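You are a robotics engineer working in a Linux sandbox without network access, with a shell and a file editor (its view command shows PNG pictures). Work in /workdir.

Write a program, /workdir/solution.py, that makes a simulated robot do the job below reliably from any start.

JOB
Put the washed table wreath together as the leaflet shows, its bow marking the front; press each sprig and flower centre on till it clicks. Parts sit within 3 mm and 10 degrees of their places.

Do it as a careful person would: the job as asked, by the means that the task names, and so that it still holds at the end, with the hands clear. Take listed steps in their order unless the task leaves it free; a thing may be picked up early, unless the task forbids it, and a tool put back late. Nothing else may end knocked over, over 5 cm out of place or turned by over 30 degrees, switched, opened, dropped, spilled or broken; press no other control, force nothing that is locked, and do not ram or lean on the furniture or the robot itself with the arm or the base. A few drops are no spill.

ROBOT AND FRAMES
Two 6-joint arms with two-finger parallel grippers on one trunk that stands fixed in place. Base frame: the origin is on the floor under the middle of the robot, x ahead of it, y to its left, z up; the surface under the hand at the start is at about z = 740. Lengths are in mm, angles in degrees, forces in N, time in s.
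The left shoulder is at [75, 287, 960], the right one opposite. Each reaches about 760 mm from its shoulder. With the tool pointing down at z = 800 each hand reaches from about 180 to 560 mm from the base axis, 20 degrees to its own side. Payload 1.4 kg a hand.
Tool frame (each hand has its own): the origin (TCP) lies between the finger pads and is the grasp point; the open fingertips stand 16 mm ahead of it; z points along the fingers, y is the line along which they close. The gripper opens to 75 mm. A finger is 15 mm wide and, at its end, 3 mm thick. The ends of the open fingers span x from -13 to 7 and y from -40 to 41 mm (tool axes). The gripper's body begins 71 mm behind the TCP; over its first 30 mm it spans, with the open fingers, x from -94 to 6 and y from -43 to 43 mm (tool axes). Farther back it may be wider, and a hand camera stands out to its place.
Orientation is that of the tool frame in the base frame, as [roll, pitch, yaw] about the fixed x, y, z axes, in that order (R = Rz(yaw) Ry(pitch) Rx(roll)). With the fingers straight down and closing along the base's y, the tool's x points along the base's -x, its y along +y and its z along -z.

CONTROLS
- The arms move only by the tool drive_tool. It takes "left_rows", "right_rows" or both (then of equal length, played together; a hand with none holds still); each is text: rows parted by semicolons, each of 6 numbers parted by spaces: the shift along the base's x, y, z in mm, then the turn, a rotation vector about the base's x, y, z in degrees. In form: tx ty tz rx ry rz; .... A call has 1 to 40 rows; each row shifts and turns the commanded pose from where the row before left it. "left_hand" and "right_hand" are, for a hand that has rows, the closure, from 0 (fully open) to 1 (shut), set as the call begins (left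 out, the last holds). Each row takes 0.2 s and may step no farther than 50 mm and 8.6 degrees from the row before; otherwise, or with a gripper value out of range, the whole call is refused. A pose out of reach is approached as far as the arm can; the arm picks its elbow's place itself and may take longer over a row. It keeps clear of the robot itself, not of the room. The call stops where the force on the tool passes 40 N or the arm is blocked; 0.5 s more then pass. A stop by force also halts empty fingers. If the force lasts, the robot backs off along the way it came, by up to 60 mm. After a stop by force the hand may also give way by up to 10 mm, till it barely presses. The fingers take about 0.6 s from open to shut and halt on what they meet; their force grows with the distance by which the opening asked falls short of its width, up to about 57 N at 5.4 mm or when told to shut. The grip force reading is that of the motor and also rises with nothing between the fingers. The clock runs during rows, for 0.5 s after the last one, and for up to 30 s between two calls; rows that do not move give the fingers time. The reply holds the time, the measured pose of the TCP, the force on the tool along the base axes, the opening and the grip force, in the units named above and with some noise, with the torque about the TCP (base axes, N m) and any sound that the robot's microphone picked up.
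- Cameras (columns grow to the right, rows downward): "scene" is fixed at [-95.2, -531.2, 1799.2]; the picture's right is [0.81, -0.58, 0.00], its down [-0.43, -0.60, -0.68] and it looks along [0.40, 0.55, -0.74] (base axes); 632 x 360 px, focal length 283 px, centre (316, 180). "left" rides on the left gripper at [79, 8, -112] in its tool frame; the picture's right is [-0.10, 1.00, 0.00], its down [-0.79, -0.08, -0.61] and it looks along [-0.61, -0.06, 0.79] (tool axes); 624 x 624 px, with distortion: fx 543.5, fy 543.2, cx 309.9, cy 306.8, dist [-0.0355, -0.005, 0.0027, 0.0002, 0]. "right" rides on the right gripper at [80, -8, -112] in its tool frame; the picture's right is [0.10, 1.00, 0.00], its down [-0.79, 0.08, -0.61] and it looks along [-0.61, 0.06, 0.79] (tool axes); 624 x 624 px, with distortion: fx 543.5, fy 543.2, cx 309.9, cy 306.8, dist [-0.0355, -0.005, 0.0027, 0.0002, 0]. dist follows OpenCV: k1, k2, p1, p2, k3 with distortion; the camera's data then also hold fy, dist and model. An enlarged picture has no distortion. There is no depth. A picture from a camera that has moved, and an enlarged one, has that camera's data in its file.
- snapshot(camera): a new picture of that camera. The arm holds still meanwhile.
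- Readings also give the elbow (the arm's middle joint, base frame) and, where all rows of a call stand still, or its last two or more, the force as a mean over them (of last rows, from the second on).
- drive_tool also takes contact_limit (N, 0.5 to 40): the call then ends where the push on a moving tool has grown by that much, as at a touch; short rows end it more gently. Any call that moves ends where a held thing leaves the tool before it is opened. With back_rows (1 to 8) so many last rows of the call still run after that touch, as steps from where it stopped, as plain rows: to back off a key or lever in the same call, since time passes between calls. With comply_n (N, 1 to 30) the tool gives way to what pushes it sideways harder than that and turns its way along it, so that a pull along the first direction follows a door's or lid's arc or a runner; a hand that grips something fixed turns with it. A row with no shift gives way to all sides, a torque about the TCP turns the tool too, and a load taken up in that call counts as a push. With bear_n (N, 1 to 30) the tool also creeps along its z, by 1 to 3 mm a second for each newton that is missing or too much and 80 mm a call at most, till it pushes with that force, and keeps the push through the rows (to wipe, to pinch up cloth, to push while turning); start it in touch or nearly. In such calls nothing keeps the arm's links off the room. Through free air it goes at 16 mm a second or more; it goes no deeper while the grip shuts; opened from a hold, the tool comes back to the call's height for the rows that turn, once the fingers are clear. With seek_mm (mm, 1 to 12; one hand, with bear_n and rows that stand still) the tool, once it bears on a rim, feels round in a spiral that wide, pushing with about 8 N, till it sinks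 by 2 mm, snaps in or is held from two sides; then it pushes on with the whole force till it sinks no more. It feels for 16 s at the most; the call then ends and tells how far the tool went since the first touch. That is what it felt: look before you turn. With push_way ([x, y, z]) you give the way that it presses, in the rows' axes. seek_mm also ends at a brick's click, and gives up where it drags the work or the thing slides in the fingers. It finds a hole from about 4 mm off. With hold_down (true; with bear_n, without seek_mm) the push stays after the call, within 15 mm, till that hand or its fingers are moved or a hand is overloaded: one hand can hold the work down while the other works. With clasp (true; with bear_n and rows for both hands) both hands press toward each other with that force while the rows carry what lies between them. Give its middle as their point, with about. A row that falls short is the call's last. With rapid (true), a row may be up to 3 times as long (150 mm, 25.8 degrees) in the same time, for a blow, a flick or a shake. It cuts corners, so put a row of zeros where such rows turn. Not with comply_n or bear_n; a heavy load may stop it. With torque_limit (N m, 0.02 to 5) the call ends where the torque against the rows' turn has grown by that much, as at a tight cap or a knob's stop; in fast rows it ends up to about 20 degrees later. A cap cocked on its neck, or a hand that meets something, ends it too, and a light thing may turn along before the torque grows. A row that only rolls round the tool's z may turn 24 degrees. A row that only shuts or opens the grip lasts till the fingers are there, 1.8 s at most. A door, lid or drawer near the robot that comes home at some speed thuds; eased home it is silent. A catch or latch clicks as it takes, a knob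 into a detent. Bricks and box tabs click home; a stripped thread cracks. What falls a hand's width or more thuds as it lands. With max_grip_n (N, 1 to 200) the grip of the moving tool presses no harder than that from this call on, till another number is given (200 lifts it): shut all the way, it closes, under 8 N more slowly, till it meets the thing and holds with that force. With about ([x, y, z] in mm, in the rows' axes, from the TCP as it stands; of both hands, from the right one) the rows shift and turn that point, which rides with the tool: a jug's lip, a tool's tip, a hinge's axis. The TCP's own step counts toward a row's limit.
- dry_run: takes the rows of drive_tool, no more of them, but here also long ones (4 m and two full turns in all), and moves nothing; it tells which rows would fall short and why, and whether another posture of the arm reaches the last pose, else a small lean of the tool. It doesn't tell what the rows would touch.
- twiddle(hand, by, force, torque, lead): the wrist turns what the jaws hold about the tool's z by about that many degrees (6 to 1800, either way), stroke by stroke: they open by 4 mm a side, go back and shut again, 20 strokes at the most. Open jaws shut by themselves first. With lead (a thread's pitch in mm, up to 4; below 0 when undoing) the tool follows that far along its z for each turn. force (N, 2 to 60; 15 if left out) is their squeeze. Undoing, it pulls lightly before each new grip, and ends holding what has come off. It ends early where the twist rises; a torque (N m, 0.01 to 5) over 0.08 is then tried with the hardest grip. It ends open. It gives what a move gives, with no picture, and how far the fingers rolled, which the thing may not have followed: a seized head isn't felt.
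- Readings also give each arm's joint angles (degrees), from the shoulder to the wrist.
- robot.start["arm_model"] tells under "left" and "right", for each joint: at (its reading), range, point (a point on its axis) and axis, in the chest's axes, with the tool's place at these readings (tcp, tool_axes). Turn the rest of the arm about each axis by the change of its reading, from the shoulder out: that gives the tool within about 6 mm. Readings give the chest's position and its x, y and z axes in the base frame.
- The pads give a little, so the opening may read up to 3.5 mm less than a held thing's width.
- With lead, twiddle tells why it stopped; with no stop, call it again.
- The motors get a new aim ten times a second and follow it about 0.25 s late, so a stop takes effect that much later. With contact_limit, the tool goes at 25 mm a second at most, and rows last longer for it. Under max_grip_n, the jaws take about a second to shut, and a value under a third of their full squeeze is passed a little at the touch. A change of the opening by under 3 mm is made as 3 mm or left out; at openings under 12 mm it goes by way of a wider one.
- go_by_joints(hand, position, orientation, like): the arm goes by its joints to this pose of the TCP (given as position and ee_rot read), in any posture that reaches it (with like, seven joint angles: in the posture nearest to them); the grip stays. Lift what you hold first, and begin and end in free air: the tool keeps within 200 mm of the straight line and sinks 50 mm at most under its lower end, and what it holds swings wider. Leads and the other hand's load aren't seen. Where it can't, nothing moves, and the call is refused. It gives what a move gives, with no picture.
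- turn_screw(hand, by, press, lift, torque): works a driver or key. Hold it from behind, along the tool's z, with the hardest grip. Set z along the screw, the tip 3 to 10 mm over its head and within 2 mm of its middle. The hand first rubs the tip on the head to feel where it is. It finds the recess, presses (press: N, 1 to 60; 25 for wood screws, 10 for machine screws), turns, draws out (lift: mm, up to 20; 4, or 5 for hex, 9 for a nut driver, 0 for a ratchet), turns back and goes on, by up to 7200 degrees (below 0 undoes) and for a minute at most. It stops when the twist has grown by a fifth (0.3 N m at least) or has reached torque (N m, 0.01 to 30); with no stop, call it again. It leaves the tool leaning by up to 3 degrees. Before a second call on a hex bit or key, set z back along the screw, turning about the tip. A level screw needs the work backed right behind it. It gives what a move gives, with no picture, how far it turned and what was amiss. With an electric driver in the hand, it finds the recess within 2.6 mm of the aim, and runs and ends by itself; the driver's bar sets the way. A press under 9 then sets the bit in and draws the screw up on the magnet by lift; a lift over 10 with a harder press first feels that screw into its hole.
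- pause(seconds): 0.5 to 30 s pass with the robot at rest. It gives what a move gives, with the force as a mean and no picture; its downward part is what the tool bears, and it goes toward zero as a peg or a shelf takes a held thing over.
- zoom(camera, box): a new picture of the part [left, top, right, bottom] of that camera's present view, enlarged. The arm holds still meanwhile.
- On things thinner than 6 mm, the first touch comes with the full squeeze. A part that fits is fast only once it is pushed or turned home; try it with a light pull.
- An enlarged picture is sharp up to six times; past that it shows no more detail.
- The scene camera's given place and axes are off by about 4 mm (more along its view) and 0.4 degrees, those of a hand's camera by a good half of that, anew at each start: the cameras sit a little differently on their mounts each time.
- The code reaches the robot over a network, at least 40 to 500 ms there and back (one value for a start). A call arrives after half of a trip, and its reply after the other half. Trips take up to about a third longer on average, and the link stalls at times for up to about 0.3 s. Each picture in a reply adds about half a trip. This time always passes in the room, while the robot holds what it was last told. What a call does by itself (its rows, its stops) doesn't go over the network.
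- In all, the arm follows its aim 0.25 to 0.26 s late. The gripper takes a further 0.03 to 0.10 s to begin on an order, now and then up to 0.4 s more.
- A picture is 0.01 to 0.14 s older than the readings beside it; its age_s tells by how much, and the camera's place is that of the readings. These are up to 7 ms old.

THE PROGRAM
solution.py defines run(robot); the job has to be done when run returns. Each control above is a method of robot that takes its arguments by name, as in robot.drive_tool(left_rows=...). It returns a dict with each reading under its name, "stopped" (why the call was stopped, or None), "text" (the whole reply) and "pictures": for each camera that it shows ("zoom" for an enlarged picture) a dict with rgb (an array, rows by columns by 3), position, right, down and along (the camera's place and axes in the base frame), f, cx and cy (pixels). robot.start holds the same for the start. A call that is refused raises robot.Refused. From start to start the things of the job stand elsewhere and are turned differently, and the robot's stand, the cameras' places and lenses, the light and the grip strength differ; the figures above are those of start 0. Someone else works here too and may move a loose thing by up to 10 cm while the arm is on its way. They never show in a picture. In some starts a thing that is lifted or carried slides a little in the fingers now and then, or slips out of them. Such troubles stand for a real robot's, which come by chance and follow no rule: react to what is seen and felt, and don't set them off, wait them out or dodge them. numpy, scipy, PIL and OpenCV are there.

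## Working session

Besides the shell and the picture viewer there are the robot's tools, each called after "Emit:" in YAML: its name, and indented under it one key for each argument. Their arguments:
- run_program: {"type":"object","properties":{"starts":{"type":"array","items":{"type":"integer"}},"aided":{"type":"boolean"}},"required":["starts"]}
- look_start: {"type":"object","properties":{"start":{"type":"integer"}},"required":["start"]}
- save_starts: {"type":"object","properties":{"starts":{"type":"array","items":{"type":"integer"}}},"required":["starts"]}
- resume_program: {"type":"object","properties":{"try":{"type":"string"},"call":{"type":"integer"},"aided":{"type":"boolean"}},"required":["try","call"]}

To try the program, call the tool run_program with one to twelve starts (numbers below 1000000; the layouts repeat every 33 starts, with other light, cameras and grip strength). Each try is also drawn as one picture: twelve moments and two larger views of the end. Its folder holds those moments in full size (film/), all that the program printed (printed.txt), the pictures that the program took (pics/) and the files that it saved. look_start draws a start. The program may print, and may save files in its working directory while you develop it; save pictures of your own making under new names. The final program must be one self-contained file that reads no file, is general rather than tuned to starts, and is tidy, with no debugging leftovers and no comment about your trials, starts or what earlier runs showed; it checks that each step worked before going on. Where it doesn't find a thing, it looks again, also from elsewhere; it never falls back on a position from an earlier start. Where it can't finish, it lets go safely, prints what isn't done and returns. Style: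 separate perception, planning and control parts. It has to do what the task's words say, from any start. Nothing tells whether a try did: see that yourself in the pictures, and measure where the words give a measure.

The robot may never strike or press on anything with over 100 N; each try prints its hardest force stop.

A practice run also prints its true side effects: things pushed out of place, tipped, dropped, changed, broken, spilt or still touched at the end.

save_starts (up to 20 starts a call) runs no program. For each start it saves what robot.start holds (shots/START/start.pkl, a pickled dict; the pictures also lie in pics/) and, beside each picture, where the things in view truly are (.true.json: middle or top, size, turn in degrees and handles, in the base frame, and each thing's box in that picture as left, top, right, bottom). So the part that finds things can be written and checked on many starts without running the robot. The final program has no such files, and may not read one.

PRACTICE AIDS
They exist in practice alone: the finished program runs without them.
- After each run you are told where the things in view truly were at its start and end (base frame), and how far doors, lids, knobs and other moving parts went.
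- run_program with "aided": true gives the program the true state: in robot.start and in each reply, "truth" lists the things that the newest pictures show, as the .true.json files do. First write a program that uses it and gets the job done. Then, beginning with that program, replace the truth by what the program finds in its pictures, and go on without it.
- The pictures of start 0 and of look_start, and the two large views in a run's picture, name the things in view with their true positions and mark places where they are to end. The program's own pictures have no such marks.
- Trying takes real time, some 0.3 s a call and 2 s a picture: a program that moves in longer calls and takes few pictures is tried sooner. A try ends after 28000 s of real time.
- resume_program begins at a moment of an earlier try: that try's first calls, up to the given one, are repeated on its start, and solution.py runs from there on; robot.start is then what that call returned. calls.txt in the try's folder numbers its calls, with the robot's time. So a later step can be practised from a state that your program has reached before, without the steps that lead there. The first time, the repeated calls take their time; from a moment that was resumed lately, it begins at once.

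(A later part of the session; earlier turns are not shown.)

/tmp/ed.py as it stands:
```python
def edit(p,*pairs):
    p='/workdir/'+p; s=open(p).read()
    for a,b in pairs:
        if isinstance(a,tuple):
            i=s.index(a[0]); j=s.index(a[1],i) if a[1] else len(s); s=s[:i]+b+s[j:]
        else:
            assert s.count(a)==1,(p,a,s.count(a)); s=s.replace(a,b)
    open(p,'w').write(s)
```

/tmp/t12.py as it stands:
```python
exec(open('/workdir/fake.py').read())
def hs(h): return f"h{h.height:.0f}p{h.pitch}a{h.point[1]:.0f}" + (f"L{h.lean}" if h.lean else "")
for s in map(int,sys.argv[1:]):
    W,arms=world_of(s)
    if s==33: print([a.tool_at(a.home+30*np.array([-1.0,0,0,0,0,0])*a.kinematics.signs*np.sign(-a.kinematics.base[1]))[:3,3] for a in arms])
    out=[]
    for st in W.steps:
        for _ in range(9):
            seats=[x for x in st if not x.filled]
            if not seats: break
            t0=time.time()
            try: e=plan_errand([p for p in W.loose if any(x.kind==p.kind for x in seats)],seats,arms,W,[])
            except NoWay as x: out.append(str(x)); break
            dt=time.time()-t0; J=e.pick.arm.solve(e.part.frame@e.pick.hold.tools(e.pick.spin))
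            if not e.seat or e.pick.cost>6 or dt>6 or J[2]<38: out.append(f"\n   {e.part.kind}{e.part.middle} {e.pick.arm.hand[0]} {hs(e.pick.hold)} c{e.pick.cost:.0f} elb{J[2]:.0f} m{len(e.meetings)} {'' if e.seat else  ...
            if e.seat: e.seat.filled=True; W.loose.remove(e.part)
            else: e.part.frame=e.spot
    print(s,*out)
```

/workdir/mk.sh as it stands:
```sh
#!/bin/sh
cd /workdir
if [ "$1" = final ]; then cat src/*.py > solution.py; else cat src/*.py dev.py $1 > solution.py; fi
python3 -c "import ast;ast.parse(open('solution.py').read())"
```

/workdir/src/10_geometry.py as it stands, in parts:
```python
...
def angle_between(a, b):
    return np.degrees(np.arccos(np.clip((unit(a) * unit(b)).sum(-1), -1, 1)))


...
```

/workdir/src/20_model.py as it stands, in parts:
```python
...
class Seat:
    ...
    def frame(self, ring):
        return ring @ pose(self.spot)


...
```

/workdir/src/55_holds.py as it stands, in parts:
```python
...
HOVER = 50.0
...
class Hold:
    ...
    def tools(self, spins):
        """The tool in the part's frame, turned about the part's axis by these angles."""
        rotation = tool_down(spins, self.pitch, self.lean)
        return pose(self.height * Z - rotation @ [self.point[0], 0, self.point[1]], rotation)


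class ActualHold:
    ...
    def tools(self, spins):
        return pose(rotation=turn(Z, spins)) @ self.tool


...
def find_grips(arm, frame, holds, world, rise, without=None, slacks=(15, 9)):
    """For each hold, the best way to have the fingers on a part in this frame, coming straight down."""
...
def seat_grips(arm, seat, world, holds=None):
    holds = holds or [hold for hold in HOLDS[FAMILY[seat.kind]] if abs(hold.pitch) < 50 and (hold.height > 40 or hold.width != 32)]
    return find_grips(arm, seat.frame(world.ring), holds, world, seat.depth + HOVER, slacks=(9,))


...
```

```bash
cd /workdir && cat > /tmp/e1.py <<'E'
exec(open('/tmp/ed.py').read())
edit('src/55_holds.py',('''    return find_grips(arm, seat.frame(world.ring), holds, world, seat.depth + HOVER, slacks=(9,))''',
'''    grips = find_grips(arm, seat.frame(world.ring), holds, world, seat.depth + HOVER, slacks=(9,))
    for grip in grips:
        grip.cost += (angle_between(grip.hold.tools(0.0)[:3, 2], -Z) / 36)**4
    return sorted(grips, key=lambda grip: grip.cost)'''))
E
python3 /tmp/e1.py && timeout 550 python3 /tmp/t12.py 36 43 41 38 42 && sh mk.sh
```

```text
36 
   leaf[631.5 430.  759.6] l h36p120a13L30 c6 elb72 m0 [497.4 -22.6 755.5] t12 
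   purple[ 534.8 -208.3  757.8] r h2p10a16 c2 elb70 m0 [368.9  -1.  740. ] t2 
   centre[ 444.6 -239.6  751.2] l h6p45a16 c7 elb40 m0  t0 
   centre[ 582.2 -304.6  747.7] r h4p10a16 c1 elb49 m0 [ 392.8 -103.4  744. ] t1
43 
   berry[703.4 429.1 756.4] l h36p-43a8L-30 c6 elb41 m0 [397.8   0.4 755.5] t2 
   purple[ 536.4 -233.8  758.6] r h2p10a16 c2 elb69 m0 [367.3   0.4 740. ] t2 
   centre[ 502.6 -333.9  747.9] r h4p0a16 c0 elb67 m0 [ 400.1 -121.6  744. ] t2
41 
   berry[643.  450.6 760.1] l h22p-60a8 c9 elb44 m1  t0 
   pink[ 643.9 -310.3  757.9] r h3p30a16 c3 elb57 m0 [ 377.6 -120.   740. ] t1 
   centre[ 699.7 -246.9  748.6] r h9p45a16 c7 elb60 m0  t0
38 
   leaf[665.4 353.9 756.8] l h30p7a9L-90 c4 elb65 m0 [379.  -26.3 755.5] t9 
   purple[ 594.9 -206.2  758. ] r h3p20a16 c3 elb51 m0 [397.5 -97.9 740. ] t2 
   centre[ 408.  -367.1  748.4] r h4p0a16 c1 elb107 m0 [397.5 -97.9 740. ] t2
42 
   berry[428.  343.  759.4] l h36p105a8L-15 c2 elb112 m0 [323.9  91.9 755.5] t4 
   berry[668.3 307.3 754.7] l h36p-60a8L15 c2 elb50 m0 [302.4  89.9 755.5] t3 
   leaf[573.6 254.5 758.7] l h36p-75a8L15 c4 elb62 m0 [302.4  89.9 755.5] t5
```

Emit:
run_program:
  starts: [12,13,14,15,16,17,18,19,20,21,22,69]
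  aided: true

```text
start 12: the program ran to its end; ended at 1965 s after 866 calls; force stops 1, the hardest at 49 N; side effects: wr base is still touched; picture: runs/021_start12/film.png
truly, at the start (base frame, mm): wreath ring middle [459.0, 45.0, 779.0], turned 179.0 degrees; plastic flower middle [574.0, -198.0, 758.0], turned -89.0 degrees; plastic flower middle [576.0, -288.0, 758.0], turned -89.0 degrees; plastic flower middle [498.0, -290.0, 758.0], turned -89.0 degrees; plastic flower middle [497.0, -200.0, 758.0], turned -89.0 degrees; battery candle middle [402.0, -197.0, 797.0], turned 121.0 degrees; berry sprig middle [553.0, 427.0, 774.0], turned -90.0 degrees; flower centre middle [584.0, -409.0, 748.0], turned 108.0 degrees; leaf sprig middle [572.0, 354.0, 759.0], turned -176.0 degrees; berry sprig middle [481.0, 343.0, 774.0], turned 21.0 degrees; flower centre middle [496.0, -407.0, 748.0], turned 150.0 degrees; leaf sprig middle [506.0, 400.0, 759.0], turned -91.0 degrees; berry sprig middle [429.0, 321.0, 759.0], turned 67.0 degrees; flower centre middle [413.0, -388.0, 748.0], turned 137.0 degrees; leaf sprig middle [385.0, 363.0, 759.0], turned -68.0 degrees; berry sprig middle [317.0, 465.0, 759.0], turned 2.0 degrees
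truly, at the end (base frame, mm): wreath ring middle [213.0, 416.0, 830.0], turned 102.0 degrees; plastic flower middle [574.0, -198.0, 758.0], turned -89.0 degrees; plastic flower middle [576.0, -288.0, 758.0], turned -89.0 degrees; plastic flower middle [498.0, -290.0, 758.0], turned -89.0 degrees; plastic flower middle [496.0, -200.0, 758.0], turned -89.0 degrees; battery candle middle [460.0, 254.0, 765.0], turned -88.0 degrees; berry sprig middle [205.0, 482.0, 891.0], turned 119.0 degrees; flower centre middle [584.0, -409.0, 748.0], turned 108.0 degrees; leaf sprig middle [383.0, 203.0, 770.0], turned -46.0 degrees; berry sprig middle [255.0, 474.0, 777.0], turned -74.0 degrees; flower centre middle [496.0, -407.0, 748.0], turned 150.0 degrees; leaf sprig middle [221.0, 502.0, 853.0], turned 53.0 degrees; berry sprig middle [209.0, 356.0, 895.0], turned -45.0 degrees; flower centre middle [413.0, -388.0, 748.0], turned 137.0 degrees; leaf sprig middle [415.0, 477.0, 760.0], turned 85.0 degrees; berry sprig middle [253.0, 350.0, 784.0], turned -103.0 degrees
Not done: 1 x leaf sprig not fitted.
Not done: 2 x purple flower not fitted.
Not done: 2 x pink flower not fitted.
Not done: 4 x flower centre not fitted.
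EXC                                                                   ^^^^^^^^^^^^^^^^^^^^^^^^^^^^^^
SystemError: dev guard

cpu 141 wall 2279 views 210 calls 862 [1, 4, 3, 0, 0]

start 13: the program ran to its end; ended at 591 s after 249 calls; force stops 0; side effects: none; picture: runs/021_start13/film.png
truly, at the start (base frame, mm): wreath ring middle [403.0, 24.0, 779.0], turned 72.0 degrees; plastic flower middle [513.0, -265.0, 758.0], turned -91.0 degrees; plastic flower middle [511.0, -355.0, 758.0], turned -91.0 degrees; plastic flower middle [433.0, -353.0, 758.0], turned -91.0 degrees; plastic flower middle [435.0, -263.0, 758.0], turned -91.0 degrees; battery candle middle [306.0, -251.0, 797.0], turned -100.0 degrees; berry sprig middle [503.0, 377.0, 774.0], turned -90.0 degrees; leaf sprig middle [606.0, 313.0, 756.0], turned -132.0 degrees; berry sprig middle [445.0, 247.0, 760.0], turned -89.0 degrees; leaf sprig middle [431.0, 377.0, 774.0], turned 95.0 degrees; berry sprig middle [359.0, 293.0, 774.0], turned 132.0 degrees; leaf sprig middle [273.0, 319.0, 760.0], turned -6.0 degrees; berry sprig middle [268.0, 394.0, 759.0], turned -45.0 degrees; leaf sprig middle [354.0, 394.0, 760.0], turned -61.0 degrees; white drying tray middle [404.0, -307.0, 750.0], turned -91.0 degrees; white drying tray middle [395.0, 335.0, 748.0], turned -90.0 degrees
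truly, at the end (base frame, mm): wreath ring middle [403.0, 24.0, 779.0], turned 72.0 degrees; plastic flower middle [513.0, -265.0, 758.0], turned -91.0 degrees; plastic flower middle [511.0, -355.0, 758.0], turned -91.0 degrees; plastic flower middle [433.0, -353.0, 758.0], turned -91.0 degrees; plastic flower middle [435.0, -263.0, 758.0], turned -91.0 degrees; battery candle middle [403.0, 23.0, 803.0], turned -88.0 degrees; berry sprig middle [398.0, -64.0, 797.0], turned -138.0 degrees; flower centre middle [289.0, -446.0, 748.0], turned -177.0 degrees; leaf sprig middle [606.0, 313.0, 756.0], turned -132.0 degrees; berry sprig middle [408.0, 112.0, 797.0], turned 158.0 degrees; berry sprig middle [315.0, 29.0, 797.0], turned 83.0 degrees; flower centre middle [417.0, -445.0, 748.0], turned 120.0 degrees; leaf sprig middle [273.0, 318.0, 760.0], turned -6.0 degrees; berry sprig middle [398.0, 206.0, 755.0], turned 83.0 degrees; flower centre middle [314.0, -372.0, 752.0], turned -160.0 degrees; leaf sprig middle [354.0, 394.0, 760.0], turned -61.0 degrees
Stopped: the right arm didn't get where it was sent.
Not done: 1 x berry sprig not fitted.
Not done: 4 x leaf sprig not fitted.
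Not done: 2 x purple flower not fitted.
Not done: 2 x pink flower not fitted.
Not done: 4 x flower centre not fitted.
cpu 70 wall 611 views 67 calls 249 [1, 3, 0, 0, 0]

start 14: the program ran to its end; ended at 1755 s after 712 calls; force stops 0; side effects: none; picture: runs/021_start14/film.png
truly, at the start (base frame, mm): wreath ring middle [469.0, 104.0, 779.0], turned 131.0 degrees; plastic flower middle [616.0, -162.0, 758.0], turned -93.0 degrees; plastic flower middle [612.0, -252.0, 758.0], turned -93.0 degrees; plastic flower middle [538.0, -158.0, 758.0], turned -93.0 degrees; battery candle middle [424.0, -142.0, 797.0], turned -93.0 degrees; berry sprig middle [703.0, 405.0, 756.0], turned -109.0 degrees; flower centre middle [398.0, -317.0, 748.0], turned 89.0 degrees; leaf sprig middle [603.0, 393.0, 774.0], turned -16.0 degrees; berry sprig middle [524.0, 370.0, 760.0], turned -16.0 degrees; flower centre middle [549.0, -356.0, 748.0], turned 48.0 degrees; berry sprig middle [463.0, 361.0, 760.0], turned 8.0 degrees; flower centre middle [488.0, -343.0, 748.0], turned -140.0 degrees; leaf sprig middle [370.0, 414.0, 760.0], turned -99.0 degrees; berry sprig middle [367.0, 492.0, 760.0], turned -92.0 degrees; flower centre middle [489.0, -395.0, 748.0], turned 124.0 degrees; leaf sprig middle [459.0, 477.0, 774.0], turned -43.0 degrees
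truly, at the end (base frame, mm): wreath ring middle [530.0, -64.0, 779.0], turned 83.0 degrees; plastic flower middle [599.0, -10.0, 806.0], turned -146.0 degrees; plastic flower middle [585.0, -134.0, 806.0], turned -70.0 degrees; plastic flower middle [461.0, -119.0, 806.0], turned -115.0 degrees; plastic flower middle [476.0, 4.0, 806.0], turned -101.0 degrees; battery candle middle [530.0, -65.0, 803.0], turned -130.0 degrees; berry sprig middle [543.0, -151.0, 797.0], turned -24.0 degrees; flower centre middle [392.0, -398.0, 748.0], turned 75.0 degrees; leaf sprig middle [612.0, -97.0, 797.0], turned -97.0 degrees; berry sprig middle [617.0, -51.0, 797.0], turned 9.0 degrees; flower centre middle [545.0, -405.0, 748.0], turned 54.0 degrees; leaf sprig middle [563.0, 18.0, 797.0], turned 125.0 degrees; berry sprig middle [518.0, 23.0, 797.0], turned 103.0 degrees; flower centre middle [480.0, -402.0, 748.0], turned -149.0 degrees; leaf sprig middle [498.0, -146.0, 797.0], turned 72.0 degrees; berry sprig middle [443.0, -77.0, 797.0], turned 88.0 degrees
Stopped: the right arm didn't get where it was sent.
Not done: 4 x flower centre not fitted.
cpu 98 wall 1706 views 161 calls 712 [1, 4, 4, 4, 0]

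start 15: the program ran to its end; ended at 1886 s after 779 calls; force stops 0; side effects: none; picture: runs/021_start15/film.png
truly, at the start (base frame, mm): wreath ring middle [453.0, 39.0, 779.0], turned -95.0 degrees; plastic flower middle [541.0, -260.0, 758.0], turned -89.0 degrees; plastic flower middle [542.0, -350.0, 758.0], turned -89.0 degrees; plastic flower middle [464.0, -351.0, 758.0], turned -89.0 degrees; plastic flower middle [463.0, -261.0, 758.0], turned -89.0 degrees; battery candle middle [311.0, -285.0, 797.0], turned 119.0 degrees; berry sprig middle [546.0, 399.0, 759.0], turned -113.0 degrees; leaf sprig middle [686.0, 317.0, 756.0], turned -150.0 degrees; flower centre middle [383.0, -328.0, 752.0], turned -19.0 degrees; leaf sprig middle [487.0, 359.0, 760.0], turned 83.0 degrees; berry sprig middle [432.0, 322.0, 760.0], turned -11.0 degrees; leaf sprig middle [324.0, 311.0, 760.0], turned -14.0 degrees; leaf sprig middle [447.0, 272.0, 760.0], turned 78.0 degrees; white drying tray middle [445.0, 335.0, 748.0], turned -90.0 degrees; white drying tray middle [433.0, -306.0, 750.0], turned -89.0 degrees
truly, at the end (base frame, mm): wreath ring middle [453.0, 39.0, 779.0], turned -95.0 degrees; plastic flower middle [520.0, 96.0, 806.0], turned -33.0 degrees; plastic flower middle [510.0, -28.0, 806.0], turned -49.0 degrees; plastic flower middle [386.0, -18.0, 806.0], turned 26.0 degrees; plastic flower middle [396.0, 106.0, 806.0], turned -49.0 degrees; battery candle middle [452.0, 39.0, 803.0], turned 115.0 degrees; berry sprig middle [437.0, 126.0, 797.0], turned 49.0 degrees; flower centre middle [510.0, -28.0, 816.0], turned 66.0 degrees; leaf sprig middle [483.0, 122.0, 797.0], turned 11.0 degrees; berry sprig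 middle [540.0, 55.0, 797.0], turned 53.0 degrees; flower centre middle [396.0, 106.0, 816.0], turned 36.0 degrees; leaf sprig middle [423.0, -44.0, 797.0], turned 91.0 degrees; berry sprig middle [366.0, 23.0, 797.0], turned 101.0 degrees; flower centre middle [386.0, -18.0, 816.0], turned -7.0 degrees; leaf sprig middle [536.0, 10.0, 797.0], turned -23.0 degrees; berry sprig middle [469.0, -47.0, 797.0], turned 99.0 degrees
cpu 95 wall 1967 views 176 calls 779 [1, 4, 4, 4, 4]

start 16: the program ran to its end; ended at 2426 s after 949 calls; force stops 0; side effects: none; picture: runs/021_start16/film.png
truly, at the start (base frame, mm): wreath ring middle [476.0, 134.0, 779.0], turned -110.0 degrees; plastic flower middle [599.0, -151.0, 758.0], turned -85.0 degrees; plastic flower middle [606.0, -241.0, 758.0], turned -85.0 degrees; plastic flower middle [529.0, -247.0, 758.0], turned -85.0 degrees; plastic flower middle [521.0, -157.0, 758.0], turned -85.0 degrees; battery candle middle [384.0, -167.0, 797.0], turned -65.0 degrees; berry sprig middle [603.0, 477.0, 774.0], turned -90.0 degrees; flower centre middle [473.0, -231.0, 752.0], turned -147.0 degrees; berry sprig middle [487.0, 357.0, 760.0], turned 0.0 degrees; flower centre middle [438.0, -241.0, 752.0], turned -94.0 degrees; berry sprig middle [459.0, 393.0, 774.0], turned 132.0 degrees; flower centre middle [446.0, -376.0, 748.0], turned 131.0 degrees; leaf sprig middle [387.0, 393.0, 774.0], turned -154.0 degrees; berry sprig middle [575.0, 566.0, 755.0], turned 72.0 degrees; flower centre middle [468.0, -284.0, 752.0], turned 109.0 degrees; leaf sprig middle [471.0, 459.0, 760.0], turned -177.0 degrees
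truly, at the end (base frame, mm): wreath ring middle [555.0, 99.0, 779.0], turned -109.0 degrees; plastic flower middle [476.0, 60.0, 806.0], turned -5.0 degrees; plastic flower middle [593.0, 19.0, 806.0], turned -76.0 degrees; plastic flower middle [634.0, 138.0, 806.0], turned -57.0 degrees; plastic flower middle [516.0, 178.0, 806.0], turned -14.0 degrees; battery candle middle [556.0, 99.0, 803.0], turned -24.0 degrees; berry sprig middle [549.0, 11.0, 797.0], turned -137.0 degrees; leaf sprig middle [628.0, 49.0, 797.0], turned -97.0 degrees; berry sprig middle [561.0, 186.0, 797.0], turned 103.0 degrees; flower centre middle [594.0, 19.0, 816.0], turned -83.0 degrees; leaf sprig middle [604.0, 171.0, 797.0], turned -26.0 degrees; berry sprig middle [467.0, 105.0, 797.0], turned 100.0 degrees; flower centre middle [634.0, 137.0, 816.0], turned -155.0 degrees; leaf sprig middle [482.0, 148.0, 797.0], turned -140.0 degrees; berry sprig middle [643.0, 92.0, 797.0], turned -2.0 degrees; flower centre middle [517.0, 178.0, 816.0], turned 124.0 degrees
cpu 130 wall 2605 views 207 calls 949 [1, 4, 4, 4, 4]

start 17: the program ran to its end; ended at 1590 s after 700 calls; force stops 0; side effects: none; picture: runs/021_start17/film.png
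truly, at the start (base frame, mm): wreath ring middle [436.0, 88.0, 779.0], turned 62.0 degrees; plastic flower middle [549.0, -170.0, 758.0], turned -91.0 degrees; plastic flower middle [548.0, -260.0, 758.0], turned -91.0 degrees; plastic flower middle [470.0, -259.0, 758.0], turned -91.0 degrees; plastic flower middle [471.0, -169.0, 758.0], turned -91.0 degrees; battery candle middle [357.0, -157.0, 797.0], turned -91.0 degrees; berry sprig middle [671.0, 406.0, 756.0], turned -41.0 degrees; flower centre middle [393.0, -231.0, 752.0], turned -91.0 degrees; leaf sprig middle [553.0, 393.0, 774.0], turned -16.0 degrees; berry sprig middle [481.0, 393.0, 774.0], turned 21.0 degrees; flower centre middle [613.0, -274.0, 748.0], turned -110.0 degrees; leaf sprig middle [418.0, 409.0, 761.0], turned 60.0 degrees; berry sprig middle [519.0, 369.0, 759.0], turned 79.0 degrees; flower centre middle [422.0, -177.0, 752.0], turned -32.0 degrees; leaf sprig middle [347.0, 411.0, 759.0], turned -12.0 degrees; berry sprig middle [337.0, 477.0, 774.0], turned -117.0 degrees
truly, at the end (base frame, mm): wreath ring middle [436.0, 88.0, 779.0], turned 62.0 degrees; plastic flower middle [520.0, 115.0, 806.0], turned -35.0 degrees; plastic flower middle [410.0, 172.0, 806.0], turned -59.0 degrees; plastic flower middle [352.0, 62.0, 806.0], turned 1.0 degrees; plastic flower middle [463.0, 4.0, 806.0], turned -78.0 degrees; battery candle middle [437.0, 88.0, 803.0], turned -60.0 degrees; berry sprig middle [522.0, 69.0, 797.0], turned -127.0 degrees; flower centre middle [520.0, 115.0, 816.0], turned -60.0 degrees; leaf sprig middle [496.0, 153.0, 797.0], turned -45.0 degrees; berry sprig middle [456.0, 174.0, 797.0], turned -8.0 degrees; leaf sprig middle [501.0, 29.0, 797.0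], turned 157.0 degrees; berry sprig middle [351.0, 107.0, 797.0], turned 63.0 degrees; leaf sprig middle [372.0, 148.0, 797.0], turned 18.0 degrees; berry sprig middle [417.0, 2.0, 797.0], turned 172.0 degrees; leaf sprig middle [377.0, 23.0, 797.0], turned -122.0 degrees; white drying tray middle [439.0, -214.0, 750.0], turned -91.0 degrees
cpu 93 wall 1708 views 160 calls 700 [1, 4, 4, 4, 4]

start 18: the program ran to its end; ended at 1773 s after 772 calls; force stops 0; side effects: none; picture: runs/021_start18/film.png
truly, at the start (base frame, mm): wreath ring middle [441.0, 14.0, 779.0], turned 153.0 degrees; plastic flower middle [603.0, -270.0, 758.0], turned -90.0 degrees; plastic flower middle [603.0, -360.0, 758.0], turned -90.0 degrees; plastic flower middle [525.0, -360.0, 758.0], turned -90.0 degrees; plastic flower middle [525.0, -270.0, 758.0], turned -90.0 degrees; battery candle middle [431.0, -238.0, 797.0], turned 16.0 degrees; berry sprig middle [695.0, 297.0, 756.0], turned -93.0 degrees; flower centre middle [418.0, -446.0, 748.0], turned 5.0 degrees; leaf sprig middle [591.0, 427.0, 759.0], turned 121.0 degrees; berry sprig middle [446.0, 342.0, 759.0], turned 172.0 degrees; flower centre middle [438.0, -336.0, 752.0], turned -124.0 degrees; leaf sprig middle [528.0, 374.0, 760.0], turned 53.0 degrees; berry sprig middle [465.0, 295.0, 759.0], turned 71.0 degrees; flower centre middle [527.0, -448.0, 748.0], turned -163.0 degrees; leaf sprig middle [377.0, 320.0, 774.0], turned -156.0 degrees; berry sprig middle [356.0, 390.0, 759.0], turned 171.0 degrees
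truly, at the end (base frame, mm): wreath ring middle [441.0, 14.0, 779.0], turned 152.0 degrees; plastic flower middle [414.0, 98.0, 806.0], turned -74.0 degrees; plastic flower middle [524.0, 40.0, 806.0], turned 2.0 degrees; plastic flower middle [466.0, -70.0, 806.0], turned -43.0 degrees; plastic flower middle [357.0, -12.0, 806.0], turned 2.0 degrees; battery candle middle [440.0, 14.0, 803.0], turned -58.0 degrees; berry sprig middle [460.0, 100.0, 797.0], turned -118.0 degrees; flower centre middle [525.0, 41.0, 816.0], turned 83.0 degrees; leaf sprig middle [505.0, -45.0, 797.0], turned 63.0 degrees; berry sprig middle [355.0, 34.0, 797.0], turned 34.0 degrees; flower centre middle [357.0, -12.0, 816.0], turned -92.0 degrees; leaf sprig middle [376.0, 74.0, 797.0], turned 65.0 degrees; berry sprig middle [421.0, -71.0, 797.0], turned 16.0 degrees; leaf sprig middle [500.0, 79.0, 797.0], turned 174.0 degrees; berry sprig middle [526.0, -5.0, 797.0], turned 32.0 degrees; leaf sprig middle [381.0, -50.0, 797.0], turned -28.0 degrees
cpu 107 wall 1851 views 176 calls 772 [1, 4, 4, 4, 4]

start 19: the program ran to its end; ended at 1702 s after 806 calls; force stops 0; side effects: none; picture: runs/021_start19/film.png
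truly, at the start (base frame, mm): wreath ring middle [483.0, 95.0, 779.0], turned -163.0 degrees; plastic flower middle [598.0, -156.0, 758.0], turned -92.0 degrees; plastic flower middle [594.0, -246.0, 758.0], turned -92.0 degrees; plastic flower middle [516.0, -243.0, 758.0], turned -92.0 degrees; plastic flower middle [520.0, -153.0, 758.0], turned -92.0 degrees; battery candle middle [373.0, -269.0, 797.0], turned 28.0 degrees; flower centre middle [636.0, -329.0, 748.0], turned 88.0 degrees; flower centre middle [456.0, -344.0, 748.0], turned -99.0 degrees; leaf sprig middle [515.0, 456.0, 760.0], turned 135.0 degrees; berry sprig middle [459.0, 396.0, 774.0], turned 136.0 degrees; flower centre middle [452.0, -225.0, 752.0], turned 141.0 degrees; leaf sprig middle [387.0, 390.0, 774.0], turned -150.0 degrees; berry sprig middle [357.0, 461.0, 762.0], turned -71.0 degrees; flower centre middle [561.0, -364.0, 748.0], turned 93.0 degrees; leaf sprig middle [453.0, 479.0, 774.0], turned -39.0 degrees; tea towel middle [100.0, -525.0, 999.0], its own corners [[315.0, -519.0, 847.0], [-103.0, -513.0, 833.0], [-112.0, -532.0, 852.0], [295.0, -541.0, 835.0]], 6% lying open
truly, at the end (base frame, mm): wreath ring middle [483.0, 95.0, 779.0], turned -163.0 degrees; plastic flower middle [405.0, 135.0, 806.0], turned -62.0 degrees; plastic flower middle [523.0, 173.0, 806.0], turned -11.0 degrees; plastic flower middle [561.0, 54.0, 806.0], turned -65.0 degrees; plastic flower middle [442.0, 17.0, 806.0], turned -108.0 degrees; battery candle middle [483.0, 96.0, 803.0], turned 61.0 degrees; berry sprig middle [557.0, 142.0, 797.0], turned -104.0 degrees; flower centre middle [524.0, 173.0, 816.0], turned -162.0 degrees; leaf sprig middle [571.0, 98.0, 797.0], turned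 108.0 degrees; berry sprig middle [530.0, 20.0, 797.0], turned -162.0 degrees; leaf sprig middle [487.0, 7.0, 797.0], turned -56.0 degrees; berry sprig middle [436.0, 169.0, 797.0], turned 108.0 degrees; leaf sprig middle [395.0, 91.0, 797.0], turned 137.0 degrees; berry sprig middle [409.0, 47.0, 797.0], turned 155.0 degrees; flower centre middle [561.0, 54.0, 816.0], turned 125.0 degrees; leaf sprig middle [479.0, 183.0, 797.0], turned -82.0 degrees
cpu 102 wall 1911 views 192 calls 806 [1, 4, 4, 4, 4]

start 20: the program ran to its end; ended at 2139 s after 812 calls; force stops 0; side effects: none; picture: runs/021_start20/film.png
truly, at the start (base frame, mm): wreath ring middle [459.0, 6.0, 779.0], turned -93.0 degrees; plastic flower middle [593.0, -268.0, 758.0], turned -90.0 degrees; plastic flower middle [593.0, -358.0, 758.0], turned -90.0 degrees; plastic flower middle [515.0, -358.0, 758.0], turned -90.0 degrees; plastic flower middle [515.0, -268.0, 758.0], turned -90.0 degrees; battery candle middle [416.0, -245.0, 797.0], turned -88.0 degrees; berry sprig middle [739.0, 315.0, 756.0], turned -58.0 degrees; flower centre middle [649.0, -341.0, 748.0], turned -59.0 degrees; leaf sprig middle [614.0, 315.0, 759.0], turned 48.0 degrees; berry sprig middle [531.0, 293.0, 774.0], turned 21.0 degrees; flower centre middle [401.0, -448.0, 748.0], turned -97.0 degrees; leaf sprig middle [550.0, 355.0, 760.0], turned 72.0 degrees; berry sprig middle [475.0, 265.0, 759.0], turned 103.0 degrees; flower centre middle [466.0, -450.0, 748.0], turned -93.0 degrees; leaf sprig middle [374.0, 326.0, 759.0], turned 134.0 degrees; berry sprig middle [369.0, 416.0, 759.0], turned 78.0 degrees
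truly, at the end (base frame, mm): wreath ring middle [459.0, 6.0, 779.0], turned -93.0 degrees; plastic flower middle [525.0, 65.0, 806.0], turned -33.0 degrees; plastic flower middle [518.0, -60.0, 806.0], turned -49.0 degrees; plastic flower middle [393.0, -52.0, 806.0], turned -122.0 degrees; plastic flower middle [401.0, 71.0, 806.0], turned -48.0 degrees; battery candle middle [459.0, 5.0, 803.0], turned -62.0 degrees; berry sprig middle [546.0, 24.0, 797.0], turned 164.0 degrees; flower centre middle [525.0, 65.0, 816.0], turned -17.0 degrees; leaf sprig middle [543.0, -21.0, 797.0], turned 145.0 degrees; berry sprig middle [373.0, -12.0, 797.0], turned -28.0 degrees; flower centre middle [518.0, -60.0, 816.0], turned -56.0 degrees; leaf sprig middle [376.0, 34.0, 797.0], turned 58.0 degrees; berry sprig middle [477.0, -80.0, 797.0], turned 99.0 degrees; flower centre middle [394.0, -52.0, 816.0], turned -35.0 degrees; leaf sprig middle [432.0, -77.0, 797.0], turned 102.0 degrees; berry sprig middle [442.0, 92.0, 797.0], turned 42.0 degrees
cpu 127 wall 2282 views 193 calls 812 [1, 4, 4, 4, 4]

start 21: the program ran to its end; ended at 1629 s after 760 calls; force stops 0; side effects: none; picture: runs/021_start21/film.png
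truly, at the start (base frame, mm): wreath ring middle [472.0, 132.0, 779.0], turned 16.0 degrees; plastic flower middle [610.0, -154.0, 758.0], turned -90.0 degrees; plastic flower middle [610.0, -244.0, 758.0], turned -90.0 degrees; plastic flower middle [532.0, -244.0, 758.0], turned -90.0 degrees; plastic flower middle [532.0, -154.0, 758.0], turned -90.0 degrees; battery candle middle [417.0, -143.0, 797.0], turned -90.0 degrees; flower centre middle [564.0, -336.0, 748.0], turned -177.0 degrees; leaf sprig middle [620.0, 385.0, 760.0], turned 179.0 degrees; berry sprig middle [510.0, 368.0, 759.0], turned 83.0 degrees; flower centre middle [514.0, -335.0, 748.0], turned -41.0 degrees; leaf sprig middle [544.0, 425.0, 759.0], turned 37.0 degrees; berry sprig middle [448.0, 407.0, 760.0], turned -63.0 degrees; flower centre middle [435.0, -217.0, 752.0], turned -88.0 degrees; leaf sprig middle [387.0, 393.0, 774.0], turned -154.0 degrees; berry sprig middle [386.0, 504.0, 760.0], turned -11.0 degrees; leaf sprig middle [459.0, 477.0, 774.0], turned -43.0 degrees
truly, at the end (base frame, mm): wreath ring middle [472.0, 132.0, 779.0], turned 16.0 degrees; plastic flower middle [395.0, 175.0, 806.0], turned -47.0 degrees; plastic flower middle [515.0, 209.0, 806.0], turned -29.0 degrees; plastic flower middle [549.0, 89.0, 806.0], turned -44.0 degrees; plastic flower middle [429.0, 55.0, 806.0], turned -105.0 degrees; battery candle middle [473.0, 132.0, 803.0], turned -58.0 degrees; berry sprig middle [427.0, 208.0, 797.0], turned 80.0 degrees; leaf sprig middle [384.0, 131.0, 797.0], turned -7.0 degrees; berry sprig middle [517.0, 56.0, 797.0], turned 47.0 degrees; flower centre middle [549.0, 89.0, 816.0], turned -6.0 degrees; leaf sprig middle [560.0, 133.0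, 797.0], turned -168.0 degrees; berry sprig middle [548.0, 177.0, 797.0], turned -167.0 degrees; flower centre middle [429.0, 55.0, 816.0], turned -57.0 degrees; leaf sprig middle [471.0, 220.0, 797.0], turned 174.0 degrees; berry sprig middle [396.0, 87.0, 797.0], turned -127.0 degrees; flower centre middle [515.0, 209.0, 816.0], turned 74.0 degrees
cpu 88 wall 1787 views 169 calls 760 [1, 4, 4, 4, 4]

start 22: the program ran to its end; ended at 1591 s after 710 calls; force stops 0; side effects: none; picture: runs/021_start22/film.png
truly, at the start (base frame, mm): wreath ring middle [400.0, 23.0, 779.0], turned -11.0 degrees; plastic flower middle [573.0, -243.0, 758.0], turned -87.0 degrees; plastic flower middle [500.0, -336.0, 758.0], turned -87.0 degrees; plastic flower middle [495.0, -247.0, 758.0], turned -87.0 degrees; battery candle middle [344.0, -252.0, 797.0], turned -68.0 degrees; berry sprig middle [553.0, 377.0, 774.0], turned -90.0 degrees; leaf sprig middle [662.0, 271.0, 756.0], turned 117.0 degrees; berry sprig middle [466.0, 258.0, 759.0], turned 91.0 degrees; flower centre middle [404.0, -320.0, 752.0], turned 153.0 degrees; leaf sprig middle [495.0, 321.0, 759.0], turned 92.0 degrees; berry sprig middle [398.0, 253.0, 759.0], turned 87.0 degrees; flower centre middle [451.0, -279.0, 752.0], turned 89.0 degrees; leaf sprig middle [337.0, 293.0, 774.0], turned -154.0 degrees; berry sprig middle [399.0, 327.0, 759.0], turned 71.0 degrees; leaf sprig middle [453.0, 367.0, 759.0], turned -18.0 degrees; white drying tray middle [445.0, 335.0, 748.0], turned -90.0 degrees
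truly, at the end (base frame, mm): wreath ring middle [400.0, 23.0, 779.0], turned -11.0 degrees; plastic flower middle [350.0, 96.0, 806.0], turned -52.0 degrees; plastic flower middle [473.0, 72.0, 806.0], turned 8.0 degrees; plastic flower middle [449.0, -50.0, 806.0], turned -53.0 degrees; plastic flower middle [327.0, -26.0, 806.0], turned 22.0 degrees; battery candle middle [400.0, 23.0, 803.0], turned -33.0 degrees; berry sprig middle [394.0, 111.0, 797.0], turned -130.0 degrees; flower centre middle [473.0, 73.0, 816.0], turned -169.0 degrees; leaf sprig middle [479.0, -15.0, 797.0], turned 64.0 degrees; berry sprig middle [406.0, -64.0, 797.0], turned 110.0 degrees; flower centre middle [449.0, -49.0, 816.0], turned -173.0 degrees; leaf sprig middle [321.0, 62.0, 797.0], turned 138.0 degrees; berry sprig middle [488.0, 30.0, 797.0], turned 77.0 degrees; flower centre middle [351.0, 96.0, 816.0], turned 138.0 degrees; leaf sprig middle [439.0, 103.0, 797.0], turned -180.0 degrees; berry sprig middle [312.0, 17.0, 797.0], turned 94.0 degrees
cpu 86 wall 1643 views 164 calls 710 [1, 4, 4, 4, 4]

start 69: the program ran to its end; ended at 1318 s after 620 calls; force stops 0; side effects: none; picture: runs/021_start69/film.png
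truly, at the start (base frame, mm): wreath ring middle [472.0, 174.0, 779.0], turned -108.0 degrees; plastic flower middle [607.0, -108.0, 758.0], turned -88.0 degrees; plastic flower middle [611.0, -198.0, 758.0], turned -88.0 degrees; plastic flower middle [533.0, -201.0, 758.0], turned -88.0 degrees; plastic flower middle [529.0, -111.0, 758.0], turned -88.0 degrees; battery candle middle [400.0, -88.0, 797.0], turned -56.0 degrees; berry sprig middle [705.0, 455.0, 756.0], turned -172.0 degrees; flower centre middle [633.0, -296.0, 748.0], turned 120.0 degrees; leaf sprig middle [621.0, 432.0, 759.0], turned 163.0 degrees; berry sprig middle [520.0, 427.0, 759.0], turned 63.0 degrees; flower centre middle [495.0, -296.0, 748.0], turned -119.0 degrees; leaf sprig middle [570.0, 516.0, 759.0], turned 15.0 degrees; berry sprig middle [459.0, 443.0, 774.0], turned 132.0 degrees; leaf sprig middle [369.0, 580.0, 774.0], turned -91.0 degrees; berry sprig middle [387.0, 527.0, 774.0], turned -117.0 degrees; flower centre middle [443.0, -234.0, 752.0], turned 6.0 degrees
truly, at the end (base frame, mm): wreath ring middle [487.0, 227.0, 779.0], turned -107.0 degrees; plastic flower middle [607.0, -108.0, 758.0], turned -88.0 degrees; plastic flower middle [610.0, -198.0, 758.0], turned -88.0 degrees; plastic flower middle [532.0, -201.0, 758.0], turned -88.0 degrees; plastic flower middle [529.0, -111.0, 758.0], turned -88.0 degrees; battery candle middle [486.0, 227.0, 803.0], turned -13.0 degrees; berry sprig middle [575.0, 223.0, 797.0], turned -75.0 degrees; flower centre middle [633.0, -296.0, 748.0], turned 120.0 degrees; leaf sprig middle [562.0, 180.0, 798.0], turned 2.0 degrees; berry sprig middle [491.0, 315.0, 797.0], turned -67.0 degrees; flower centre middle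 [495.0, -296.0, 748.0], turned -119.0 degrees; leaf sprig middle [413.0, 274.0, 797.0], turned -77.0 degrees; berry sprig middle [399.0, 230.0, 797.0], turned 116.0 degrees; flower centre middle [581.0, -297.0, 748.0], turned 35.0 degrees; leaf sprig middle [440.0, 152.0, 797.0], turned -153.0 degrees; berry sprig middle [483.0, 139.0, 797.0], turned -161.0 degrees
Not done: 1 x leaf sprig not pressed home.
Not done: 2 x purple flower not fitted.
Not done: 2 x pink flower not fitted.
Not done: 4 x flower centre not fitted.
EXC                                                                   ^^^^^^^^^^^^^^^^^^^^^^^^^^^^^^
SystemError: dev guard

cpu 84 wall 1351 views 136 calls 620 [1, 4, 3, 0, 0]
```

```bash
cd /workdir && python3 /tmp/sumr.py 021_start12 | cut -c1-250 | head -50
```

```text
== 021_start12
93 t227 berry [552.9 426.2 775.2] up l h49p15a8 c0 o47 [] l c3 
    press 129 True True l p10 c11 [16.1]f1 [6.3]f0 [2.1]f0 [1.1]f4 [-2.1]f14* [2.2]f-1
129 t304 berry [480.3 342.7 775.1] up l h49p15a8 c0 o47 [] l c3 
    press 168 True True l p10 c11 [16.4]f2 [6.7]f0 [1.5]f0 [1.1]f5 [-2.6]f17* [2.2]f-2
168 t382 berry [432.2 319.1 759.8] ly l h22p135a8 c1 o47 ['h49p15a8'] r c3 
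    inhand 195 0.53 True [-0.4 -0.1 6.3] tilt 1 -> [-2.1 -1.2 -0.2] tilt 1 [2.8 -0.7 5.9] 1.9
    engage 209 True [ n13 1.6]f1 [-2.0 -0.1 13.4]f0 [-1.4 0.0 7.6]f-0 [-1.2 0.7 1.6]f1
    press 225 True True r p18 c13 [16.3]f0 [6.4]f-1 [1.6]f0 [0.8]f4 [-3.1]f14* [3.3]f-1
225 t496 berry [315.3 462.7 760.5] ly l h22p-90a8 c10 o47 ['h49p45a8'] r c5 
    press 272 True True l p26 c17 [12.8]f0 [9.2]f1 [2.5]f1 [0.9]f4 [-4.3]f16* [3.5]f0
272 t594 leaf [409.1 426.1 775.8] up l h49p15a8 c0 o47 [] l c3 
    press 307 True True l p18 c12 [15.4]f1 [5.6]f0 [1.8]f0 [1.1]f4 [-2.8]f18* [1.5]f-2
307 t662 leaf [504.9 399.2 760.2] ly l h22p-90a8 c0 o47 ['h49p15a8'] r c3 
    press 355 True True r p10 c12 [9.7]f1 [9.0]f-0 [1.9]f1 [1.2]f4 [-2.3]f18* [1.7]f-1
355 t762 leaf [385.5 363.3 759.7] ly l h22p135a8 c0 o47 ['h49p15a8'] r c3 
    press 405 True True r p18 c12 [17.2]f2 [6.9]f-0 [1.6]f1 [1.1]f5 [-2.8]f17* [2.8]f-2
405 t864 leaf [571.3 353.6 760.6] ly l h49p90a8 c1 o47 ['h22p-150a8', 'h49p30a8'] l c3 
    look False [3.4 9.4 -0.8] [-0.3 11.1 0.9] tilt 90
411 t876 leaf [574.8 363. 759.9] ly l h22p-90a8 c2 o47 ['h49p45a8'] r c5 
    inhand 426 0.6 False [14.4 7.2 -8.] tilt 108 -> [4.6 5.5 -1.7] tilt 108 [11.4 0.5 -0.6] 6.3
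    engage 453 False  n14 3.0]f-0 [-0.7 2.4 10.5]f2 [1.9 -1.3 16.1]f1 [3.6 0.8 11.3]f1
    engage 479 False  n18  13.6]f1 [0.3 2.4 9.9]f2 [1.1 -1.4 13.5]f0 [2.2 -1.8 10.1]f1
    engage 501 False  n16 6 6.9]f3 [5.2 -0.9 10.7]f-1 [1.6 0.5 14.4]f1 [3.5 2.0 9.7]f2
    engage 527 False  n20  14.6]f2 [-1.5 1.9 14.0]f2 [0.2 2.4 15.3]f1 [1.2 3.7 11.1]f0
    engage 551 False  n18 .2]f0 [2.6 3.7 10.4]f2 [-2.6 -0.6 16.0]f1 [-3.6 -1.2 10.6]f3
    XX 552 run_errand NoWay a leaf part didn't go on
    set_down 557 [406.7 -292.7 744.] [0. 0. 1.]
557 t1170 leaf [406.7 -292.7 774.5] up r h49p45a8 c0 o47 [] r c5 
    look False [4.9 -7.3 0.8] [-0.5 -2. 1.3] tilt 180
563 t1186 leaf [411.6 -300. 775.3] up r h49p30a8 c1 o47 [] r c6 
    XX 585 engage Dropped a leaf part slipped out of the fingers
    XX let_go 591 [354.6 -187.1 839.5]
   search 600 [542.6 19.9 817.2] {'purple': 2, 'pink': 2, 'centre': 4, 'leaf': 1} missing {}
600 t1276 leaf [387.5 -81.4 771.9] up l h49p30a8 c0 o47 [] l c3 
    look False [3.4 9.9 0.7] [3.8 -4.5 -24.4] tilt 0
606 t1293 leaf [390.9 -71.5 772.6] up r h49p45a8 c1 o47 [] r c5 
    look False [3.6 9.9 -0.3] [-0.7 5.4 -24.7] tilt 0
614 t1320 leaf [394.4 -61.6 772.3] up r h49p30a8 c2 o47 [] r c6 
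    look False [7.8 -5.3 0.2] [6.1 0.1 -24.5] tilt 0
620 t1338 leaf [402.2 -66.9 772.5] up l h49p45a8 c5 o47 [] l c6 
    ! call 639 ['take_aim', 'go', 'try_to_go'] {'stopped in row 4 (left hand)': 'the arm was blocked; the commanded pose is now the measured one'}
    XX 641 take_aim NoWay the left arm didn't get where it was sent
    set_down 649 [443.5 200.6 740.] [0. 0. 1.]
649 t1410 leaf [443.5 200.6 770.5] up l h49p30a8 c0 o47 [] l c3 
    look False [11.2 -19.9 3.1] [10.7 -11.2 -29.4] tilt 4
656 t1431 leaf [454.8 180.8 773.6] up l h49p45a8 c1 o47 [] l c6 
    look False [-6.1 6.2 -0.8] [4.6 -5. -30.2] tilt 4
662 t1446 leaf [448.7 187. 772.8] up l h49p60a8 c2 o47 ['h22p-150a8', 'h49p30a8'] l c3 
    XX 675 hand_over NoWay a move was refused: row 1 steps farther than a row can; nothing moved
```

```bash
cd /workdir && python3 /tmp/sumr.py 021_start13 021_start14 021_start69 | cut -c1-200 | uniq | awk '{k=$0; sub(/XX [0-9]+/,"XX",k); if(k!=p) print; p=k}' | head -90
```

```text
== 021_start13
92 t225 berry [361.1 294.1 774.8] up l h49p0a8 c0 o47 [] l c3 
    press 131 True True l p10 c12 [15.6]f2 [6.2]f-0 [1.8]f1 [1.0]f4 [-2.0]f18* [1.5]f-3
131 t309 berry [505.4 376.8 775.] up l h49p15a8 c0 o47 [] l c3 
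    press 168 True True l p18 c13 [14.3]f2 [7.2]f-0 [2.2]f0 [0.9]f5 [-3.3]f15* [1.7]f-2
168 t386 berry [451.9 247. 760.] ly l h22p105a8 c4 o41 ['h49p30a8'] r c3 
    press 220 True True r p26 c12 [15.8]f2 [5.5]f1 [3.3]f2 [2.3]f5 [-1.9]f18* [2.2]f-1
220 t496 berry [273.2 396.9 759.5] ly l h49p90a8 c3 o41 ['h22p-90a8', 'h49p15a8'] l c3 
    XX 242 hand_over NoWay the right arm didn't get where it was sent
    XX 242 set_down NoWay the right arm didn't get where it was sent
    ! call 243 ['free_hands', 'let_go', 'withdraw', 'grip'] {'heard': 'thud, thud'}
    XX 245 let_go NoWay the right arm didn't get where it was sent
    XX 245 survey NoWay the right arm didn't get where it was sent
    ! call 246 ['go_home', 'go', 'try_to_go'] {'stopped in row 13 (right hand)': 'the arm was blocked (hand on the other arm); the commanded pose is now the measured one'}
== 021_start14
62 t153 candle [420.9 -140.9 796.9] up l h64p30a6 c1 o65 [] l c4 
   REFIND 86 [-25. -45.7] -1.6
    aim 86 False (0, 0) (3, 0.03) dseat [-25. -45.7]
103 t279 berry [361.8 492.9 759.9] ly l h22p-90a8 c1 o47 ['h49p15a8'] r c3 
    press 149 True True r p18 c11 [14.8]f2 [6.3]f-0 [1.9]f1 [1.0]f5 [-3.1]f16* [1.3]f1
149 t382 berry [461.9 364.2 760.4] ly l h22p120a8 c4 o41 ['h49p30a8'] r c3 
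    press 201 True True r p18 c14 [15.0]f2 [7.1]f-1 [1.6]f-1 [1.0]f3 [-3.4]f16* [2.0]f-2
201 t508 berry [522.7 372.3 759.1] ly l h49p120a8 c4 o41 ['h22p150a8', 'h49p15a8'] l c3 
    inhand 217 0.63 True [6.5 -1.6 -3.1] tilt 113 -> [6.5 -1.6 -3.1] tilt 113 [0. 0. 0.] 0.0
    inhand 228 0.73 False [0.8 3.8 5.5] tilt 59 -> [0.3 2.2 -3.6] tilt 59 [11.5 -0.1 -0.1] 5.5
    press 260 True True l p18 c12 [15.6]f1 [5.7]f-1 [1.9]f1 [1.2]f5 [-2.6]f16* [3.2]f-2
260 t647 berry [697.7 407. 756.3] ly l h36p-43a8L-30 c6 o62 [] l c4 STAGE
    pick 266 False w 74.5 False
266 t662 berry [698.9 410.3 757.1] ly l h36p-50a8L-15 c11 o47 [] l c3 STAGE
    set_down 282 [419.7 -152.8 759.5] [-0.7 0.7 0.]
282 t709 berry [398.1 -131.3 759.5] ly r h22p-90a8 c1 o47 ['h49p30a8'] l c3 
    inhand 311 0.45 True [1.6 0.2 6.6] tilt 2 -> [0.7 0.6 0.4] tilt 2 [4.9 -0.8 4.3] 2.3
    press 332 True True l p26 c13 [14.7]f1 [6.0]f-1 [2.0]f0 [1.0]f5 [-3.1]f17* [2.3]f-1
332 t824 leaf [454.8 479.1 775.5] up l h49p15a8 c0 o47 [] l c3 
    press 368 True True l p10 c11 [16.3]f2 [6.3]f0 [2.0]f1 [1.5]f5 [-1.5]f18* [1.8]f-1
368 t905 leaf [599. 394.5 775.8] up l h49p30a8 c0 o47 [] l c3 
    press 405 True True l p26 c13 [15.6]f2 [5.7]f0 [2.1]f0 [1.3]f4 [-3.2]f17* [2.5]f-2
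405 t990 leaf [364.4 415.2 759.5] ly l h22p-90a8 c2 o47 ['h49p15a8'] r c3 
    press 452 True True r p18 c12 [15.1]f2 [3.7]f0 [2.5]f1 [0.9]f4 [-4.3]f17* [2.4]f-2
452 t1094 leaf [542.1 468.4 759.7] ly l h22p135a8 c2 o47 ['h49p30a8'] r c3 
    ! call 480 ['take_aim', 'try_to_go'] {'left hand out of reach, approached as far as the arm can': 'row 10 (row 10: the arm would meet the other arm; short by 8.0 mm and 
    press 501 True True r p26 c14 [14.0]f2 [4.9]f-1 [2.2]f0 [1.2]f6 [-4.9]f17* [1.5]f-1
595 t1432 centre [488.2 -392.9 748.1] up r h4p10a16 c0 o33 [] r c9 
    look False [-9.9 -7.2 0.1] [1. -1.3 0.3] tilt 0
599 t1444 centre [486.4 -341. 748.5] up r h4p10a16 c0 o33 [] r c9 
    XX 603 close_look Moved a centre part is no longer where it was seen
   survey 632 {'centre': 3} trays 2 room 299
632 t1520 centre [479.8 -400.5 749.3] up r h4p10a16 c8 o33 [] r c9 
    XX 634 close_look NoWay the right arm didn't get where it was sent
    XX 637 survey NoWay the right arm didn't get where it was sent
== 021_start69
68 t155 candle [402.1 -93.2 796.2] up l h64p30a6 c1 o65 [] l c4 
   REFIND 94 [14.8 52.8] 0.1
    aim 94 False (0, 0) (3, 0.22) dseat [14.8 52.8]
107 t261 berry [398.4 523.4 775.] up l h49p15a8 c0 o47 [] l c3 
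    press 149 False True l p10 c11 [3.4]f3 [1.3]f18 [0.9]f23 [-0.8]f28 [-5.3]f30 [4.3]f-1
    press 160 True True l p18 c13 [17.2]f2 [6.6]f-1 [3.4]f2 [3.3]f5 [0.6]f18* [2.9]f-2
160 t363 berry [469.4 439.2 774.6] up l h49p15a8 c0 o47 [] l c3 
    press 197 True True l p10 c10 [15.5]f1 [6.6]f-0 [3.2]f0 [3.0]f5 [1.5]f19* [3.1]f-1
197 t437 berry [530.1 423.5 759.7] ly l h49p-45a8 c1 o47 ['h22p-120a8', 'h49p15a8'] l c3 
    press 253 True True l p10 c11 [16.9]f1 [7.1]f-1 [4.2]f2 [3.3]f5 [1.5]f18* [2.6]f-0
253 t558 berry [716.4 450.8 756.5] ly l h36p-43a8L15 c2 o53 [] l c3 STAGE
    set_down 269 [389.3 -23.4 755.5] [-0.7 0.7 0.]
269 t598 berry [367.8 -1.8 755.5] ly r h22p-90a8 c1 o47 ['h49p30a8'] l c3 
    press 320 True True l p26 c12 [16.9]f2 [5.1]f-1 [4.1]f0 [3.7]f4 [0.6]f17* [3.8]f-0
320 t700 leaf [382.4 577.3 775.4] up l h49p15a8 c0 o47 [] l c3 
    press 359 True True l p10 c11 [16.5]f2 [6.8]f-1 [3.5]f1 [3.0]f5 [0.8]f19* [2.1]f-2
359 t776 leaf [483.7 513.3 760.2] ly l h49p-45a8 c1 o47 ['h22p-120a8', 'h49p15a8'] l c3 
    press 417 True True l p18 c12 [16.6]f2 [5.7]f-1 [4.1]f1 [3.8]f4 [1.1]f18* [4.4]f-2
417 t907 leaf [579.7 511.6 760.7] ly l h49p105a8 c4 o47 ['h22p-120a8', 'h49p0a8'] l c3 
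    inhand 443 0.54 False [-5. -1.8 2.7] tilt 90 -> [2.9 2.6 -2.3] tilt 90 [-4. -4.5 6.8] 9.7
    inhand 455 0.6 False [0.4 -4.1 3.3] tilt 12 -> [0.8 0.6 0.7] tilt 12 [-2.3 9.4 2.2] 10.3
    aim 455 False (2, 3) (3, 0.68) dseat [-1.3 -0.3]
    press 484 True True l p10 c11 [15.5]f1 [6.1]f0 [3.2]f2 [2.9]f5 [1.2]f18* [2.3]f-2
484 t1059 leaf [631.5 428.5 760.4] ly l h30p7a9L90 c6 o75.0 [] l c5 STAGE
    set_down 501 [346.2 -23.4 755.5] [0.7 0.7 0.]
501 t1109 leaf [367.8 -1.8 755.5] ly r h22p135a8 c0 o47 ['h49p30a8'] l c4 
    engage 549 True [ n18 .0]f2 [-2.2 -0.8 13.4]f0 [-1.1 -0.3 8.6]f1 [-1.3 -0.2 0.4]f4
    ! call 565 ['press_home', 'bear_down'] {'stopped in row 2 (left hand)': 'the arm was blocked (hand on something outside); the commanded pose is now the measured one'}
    press 568 False True l p26 c15 [3.2]f5 [0.2]f16 [-1.5]f21 [-6.1]f25 [0.1]f1! [0.0]f-1
    ! call 577 ['press_home', 'bear_down'] {'stopped in row 3 (left hand)': 'the arm was blocked (hand on something outside); the commanded pose is now the measured one'}
    press 580 False True l p35 c17 [7.4]f0 [3.5]f1 [3.0]f5 [-1.1]f18 [1.9]f1! [1.0]f-0
    ! call 590 ['press_home', 'bear_down'] {'stopped in row 3 (left hand)': 'the arm was blocked (hand on something outside); the commanded pose is now the measured one'}
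    press 593 False True l p35 c16 [3.8]f1 [3.1]f5 [-0.7]f18 [-3.5]f23 [3.1]f2! [3.2]f2
    ! call 603 ['press_home', 'bear_down'] {'stopped in row 3 (left hand)': 'the arm was blocked (hand on something outside); the commanded pose is now the measured one'}
    press 606 False True l p35 c16 [5.4]f0 [3.5]f1 [2.5]f5 [-1.0]f16 [3.4]f-0! [0.9]f-1
    ! call 615 ['press_home', 'bear_down'] {'stopped in row 3 (left hand)': 'the arm was blocked (hand on something outside); the commanded pose is now the measured one'}
    press 618 False True l p35 c16 [4.3]f-0 [4.0]f2 [3.0]f5 [-0.4]f17 [3.2]f-0! [1.4]f2
```

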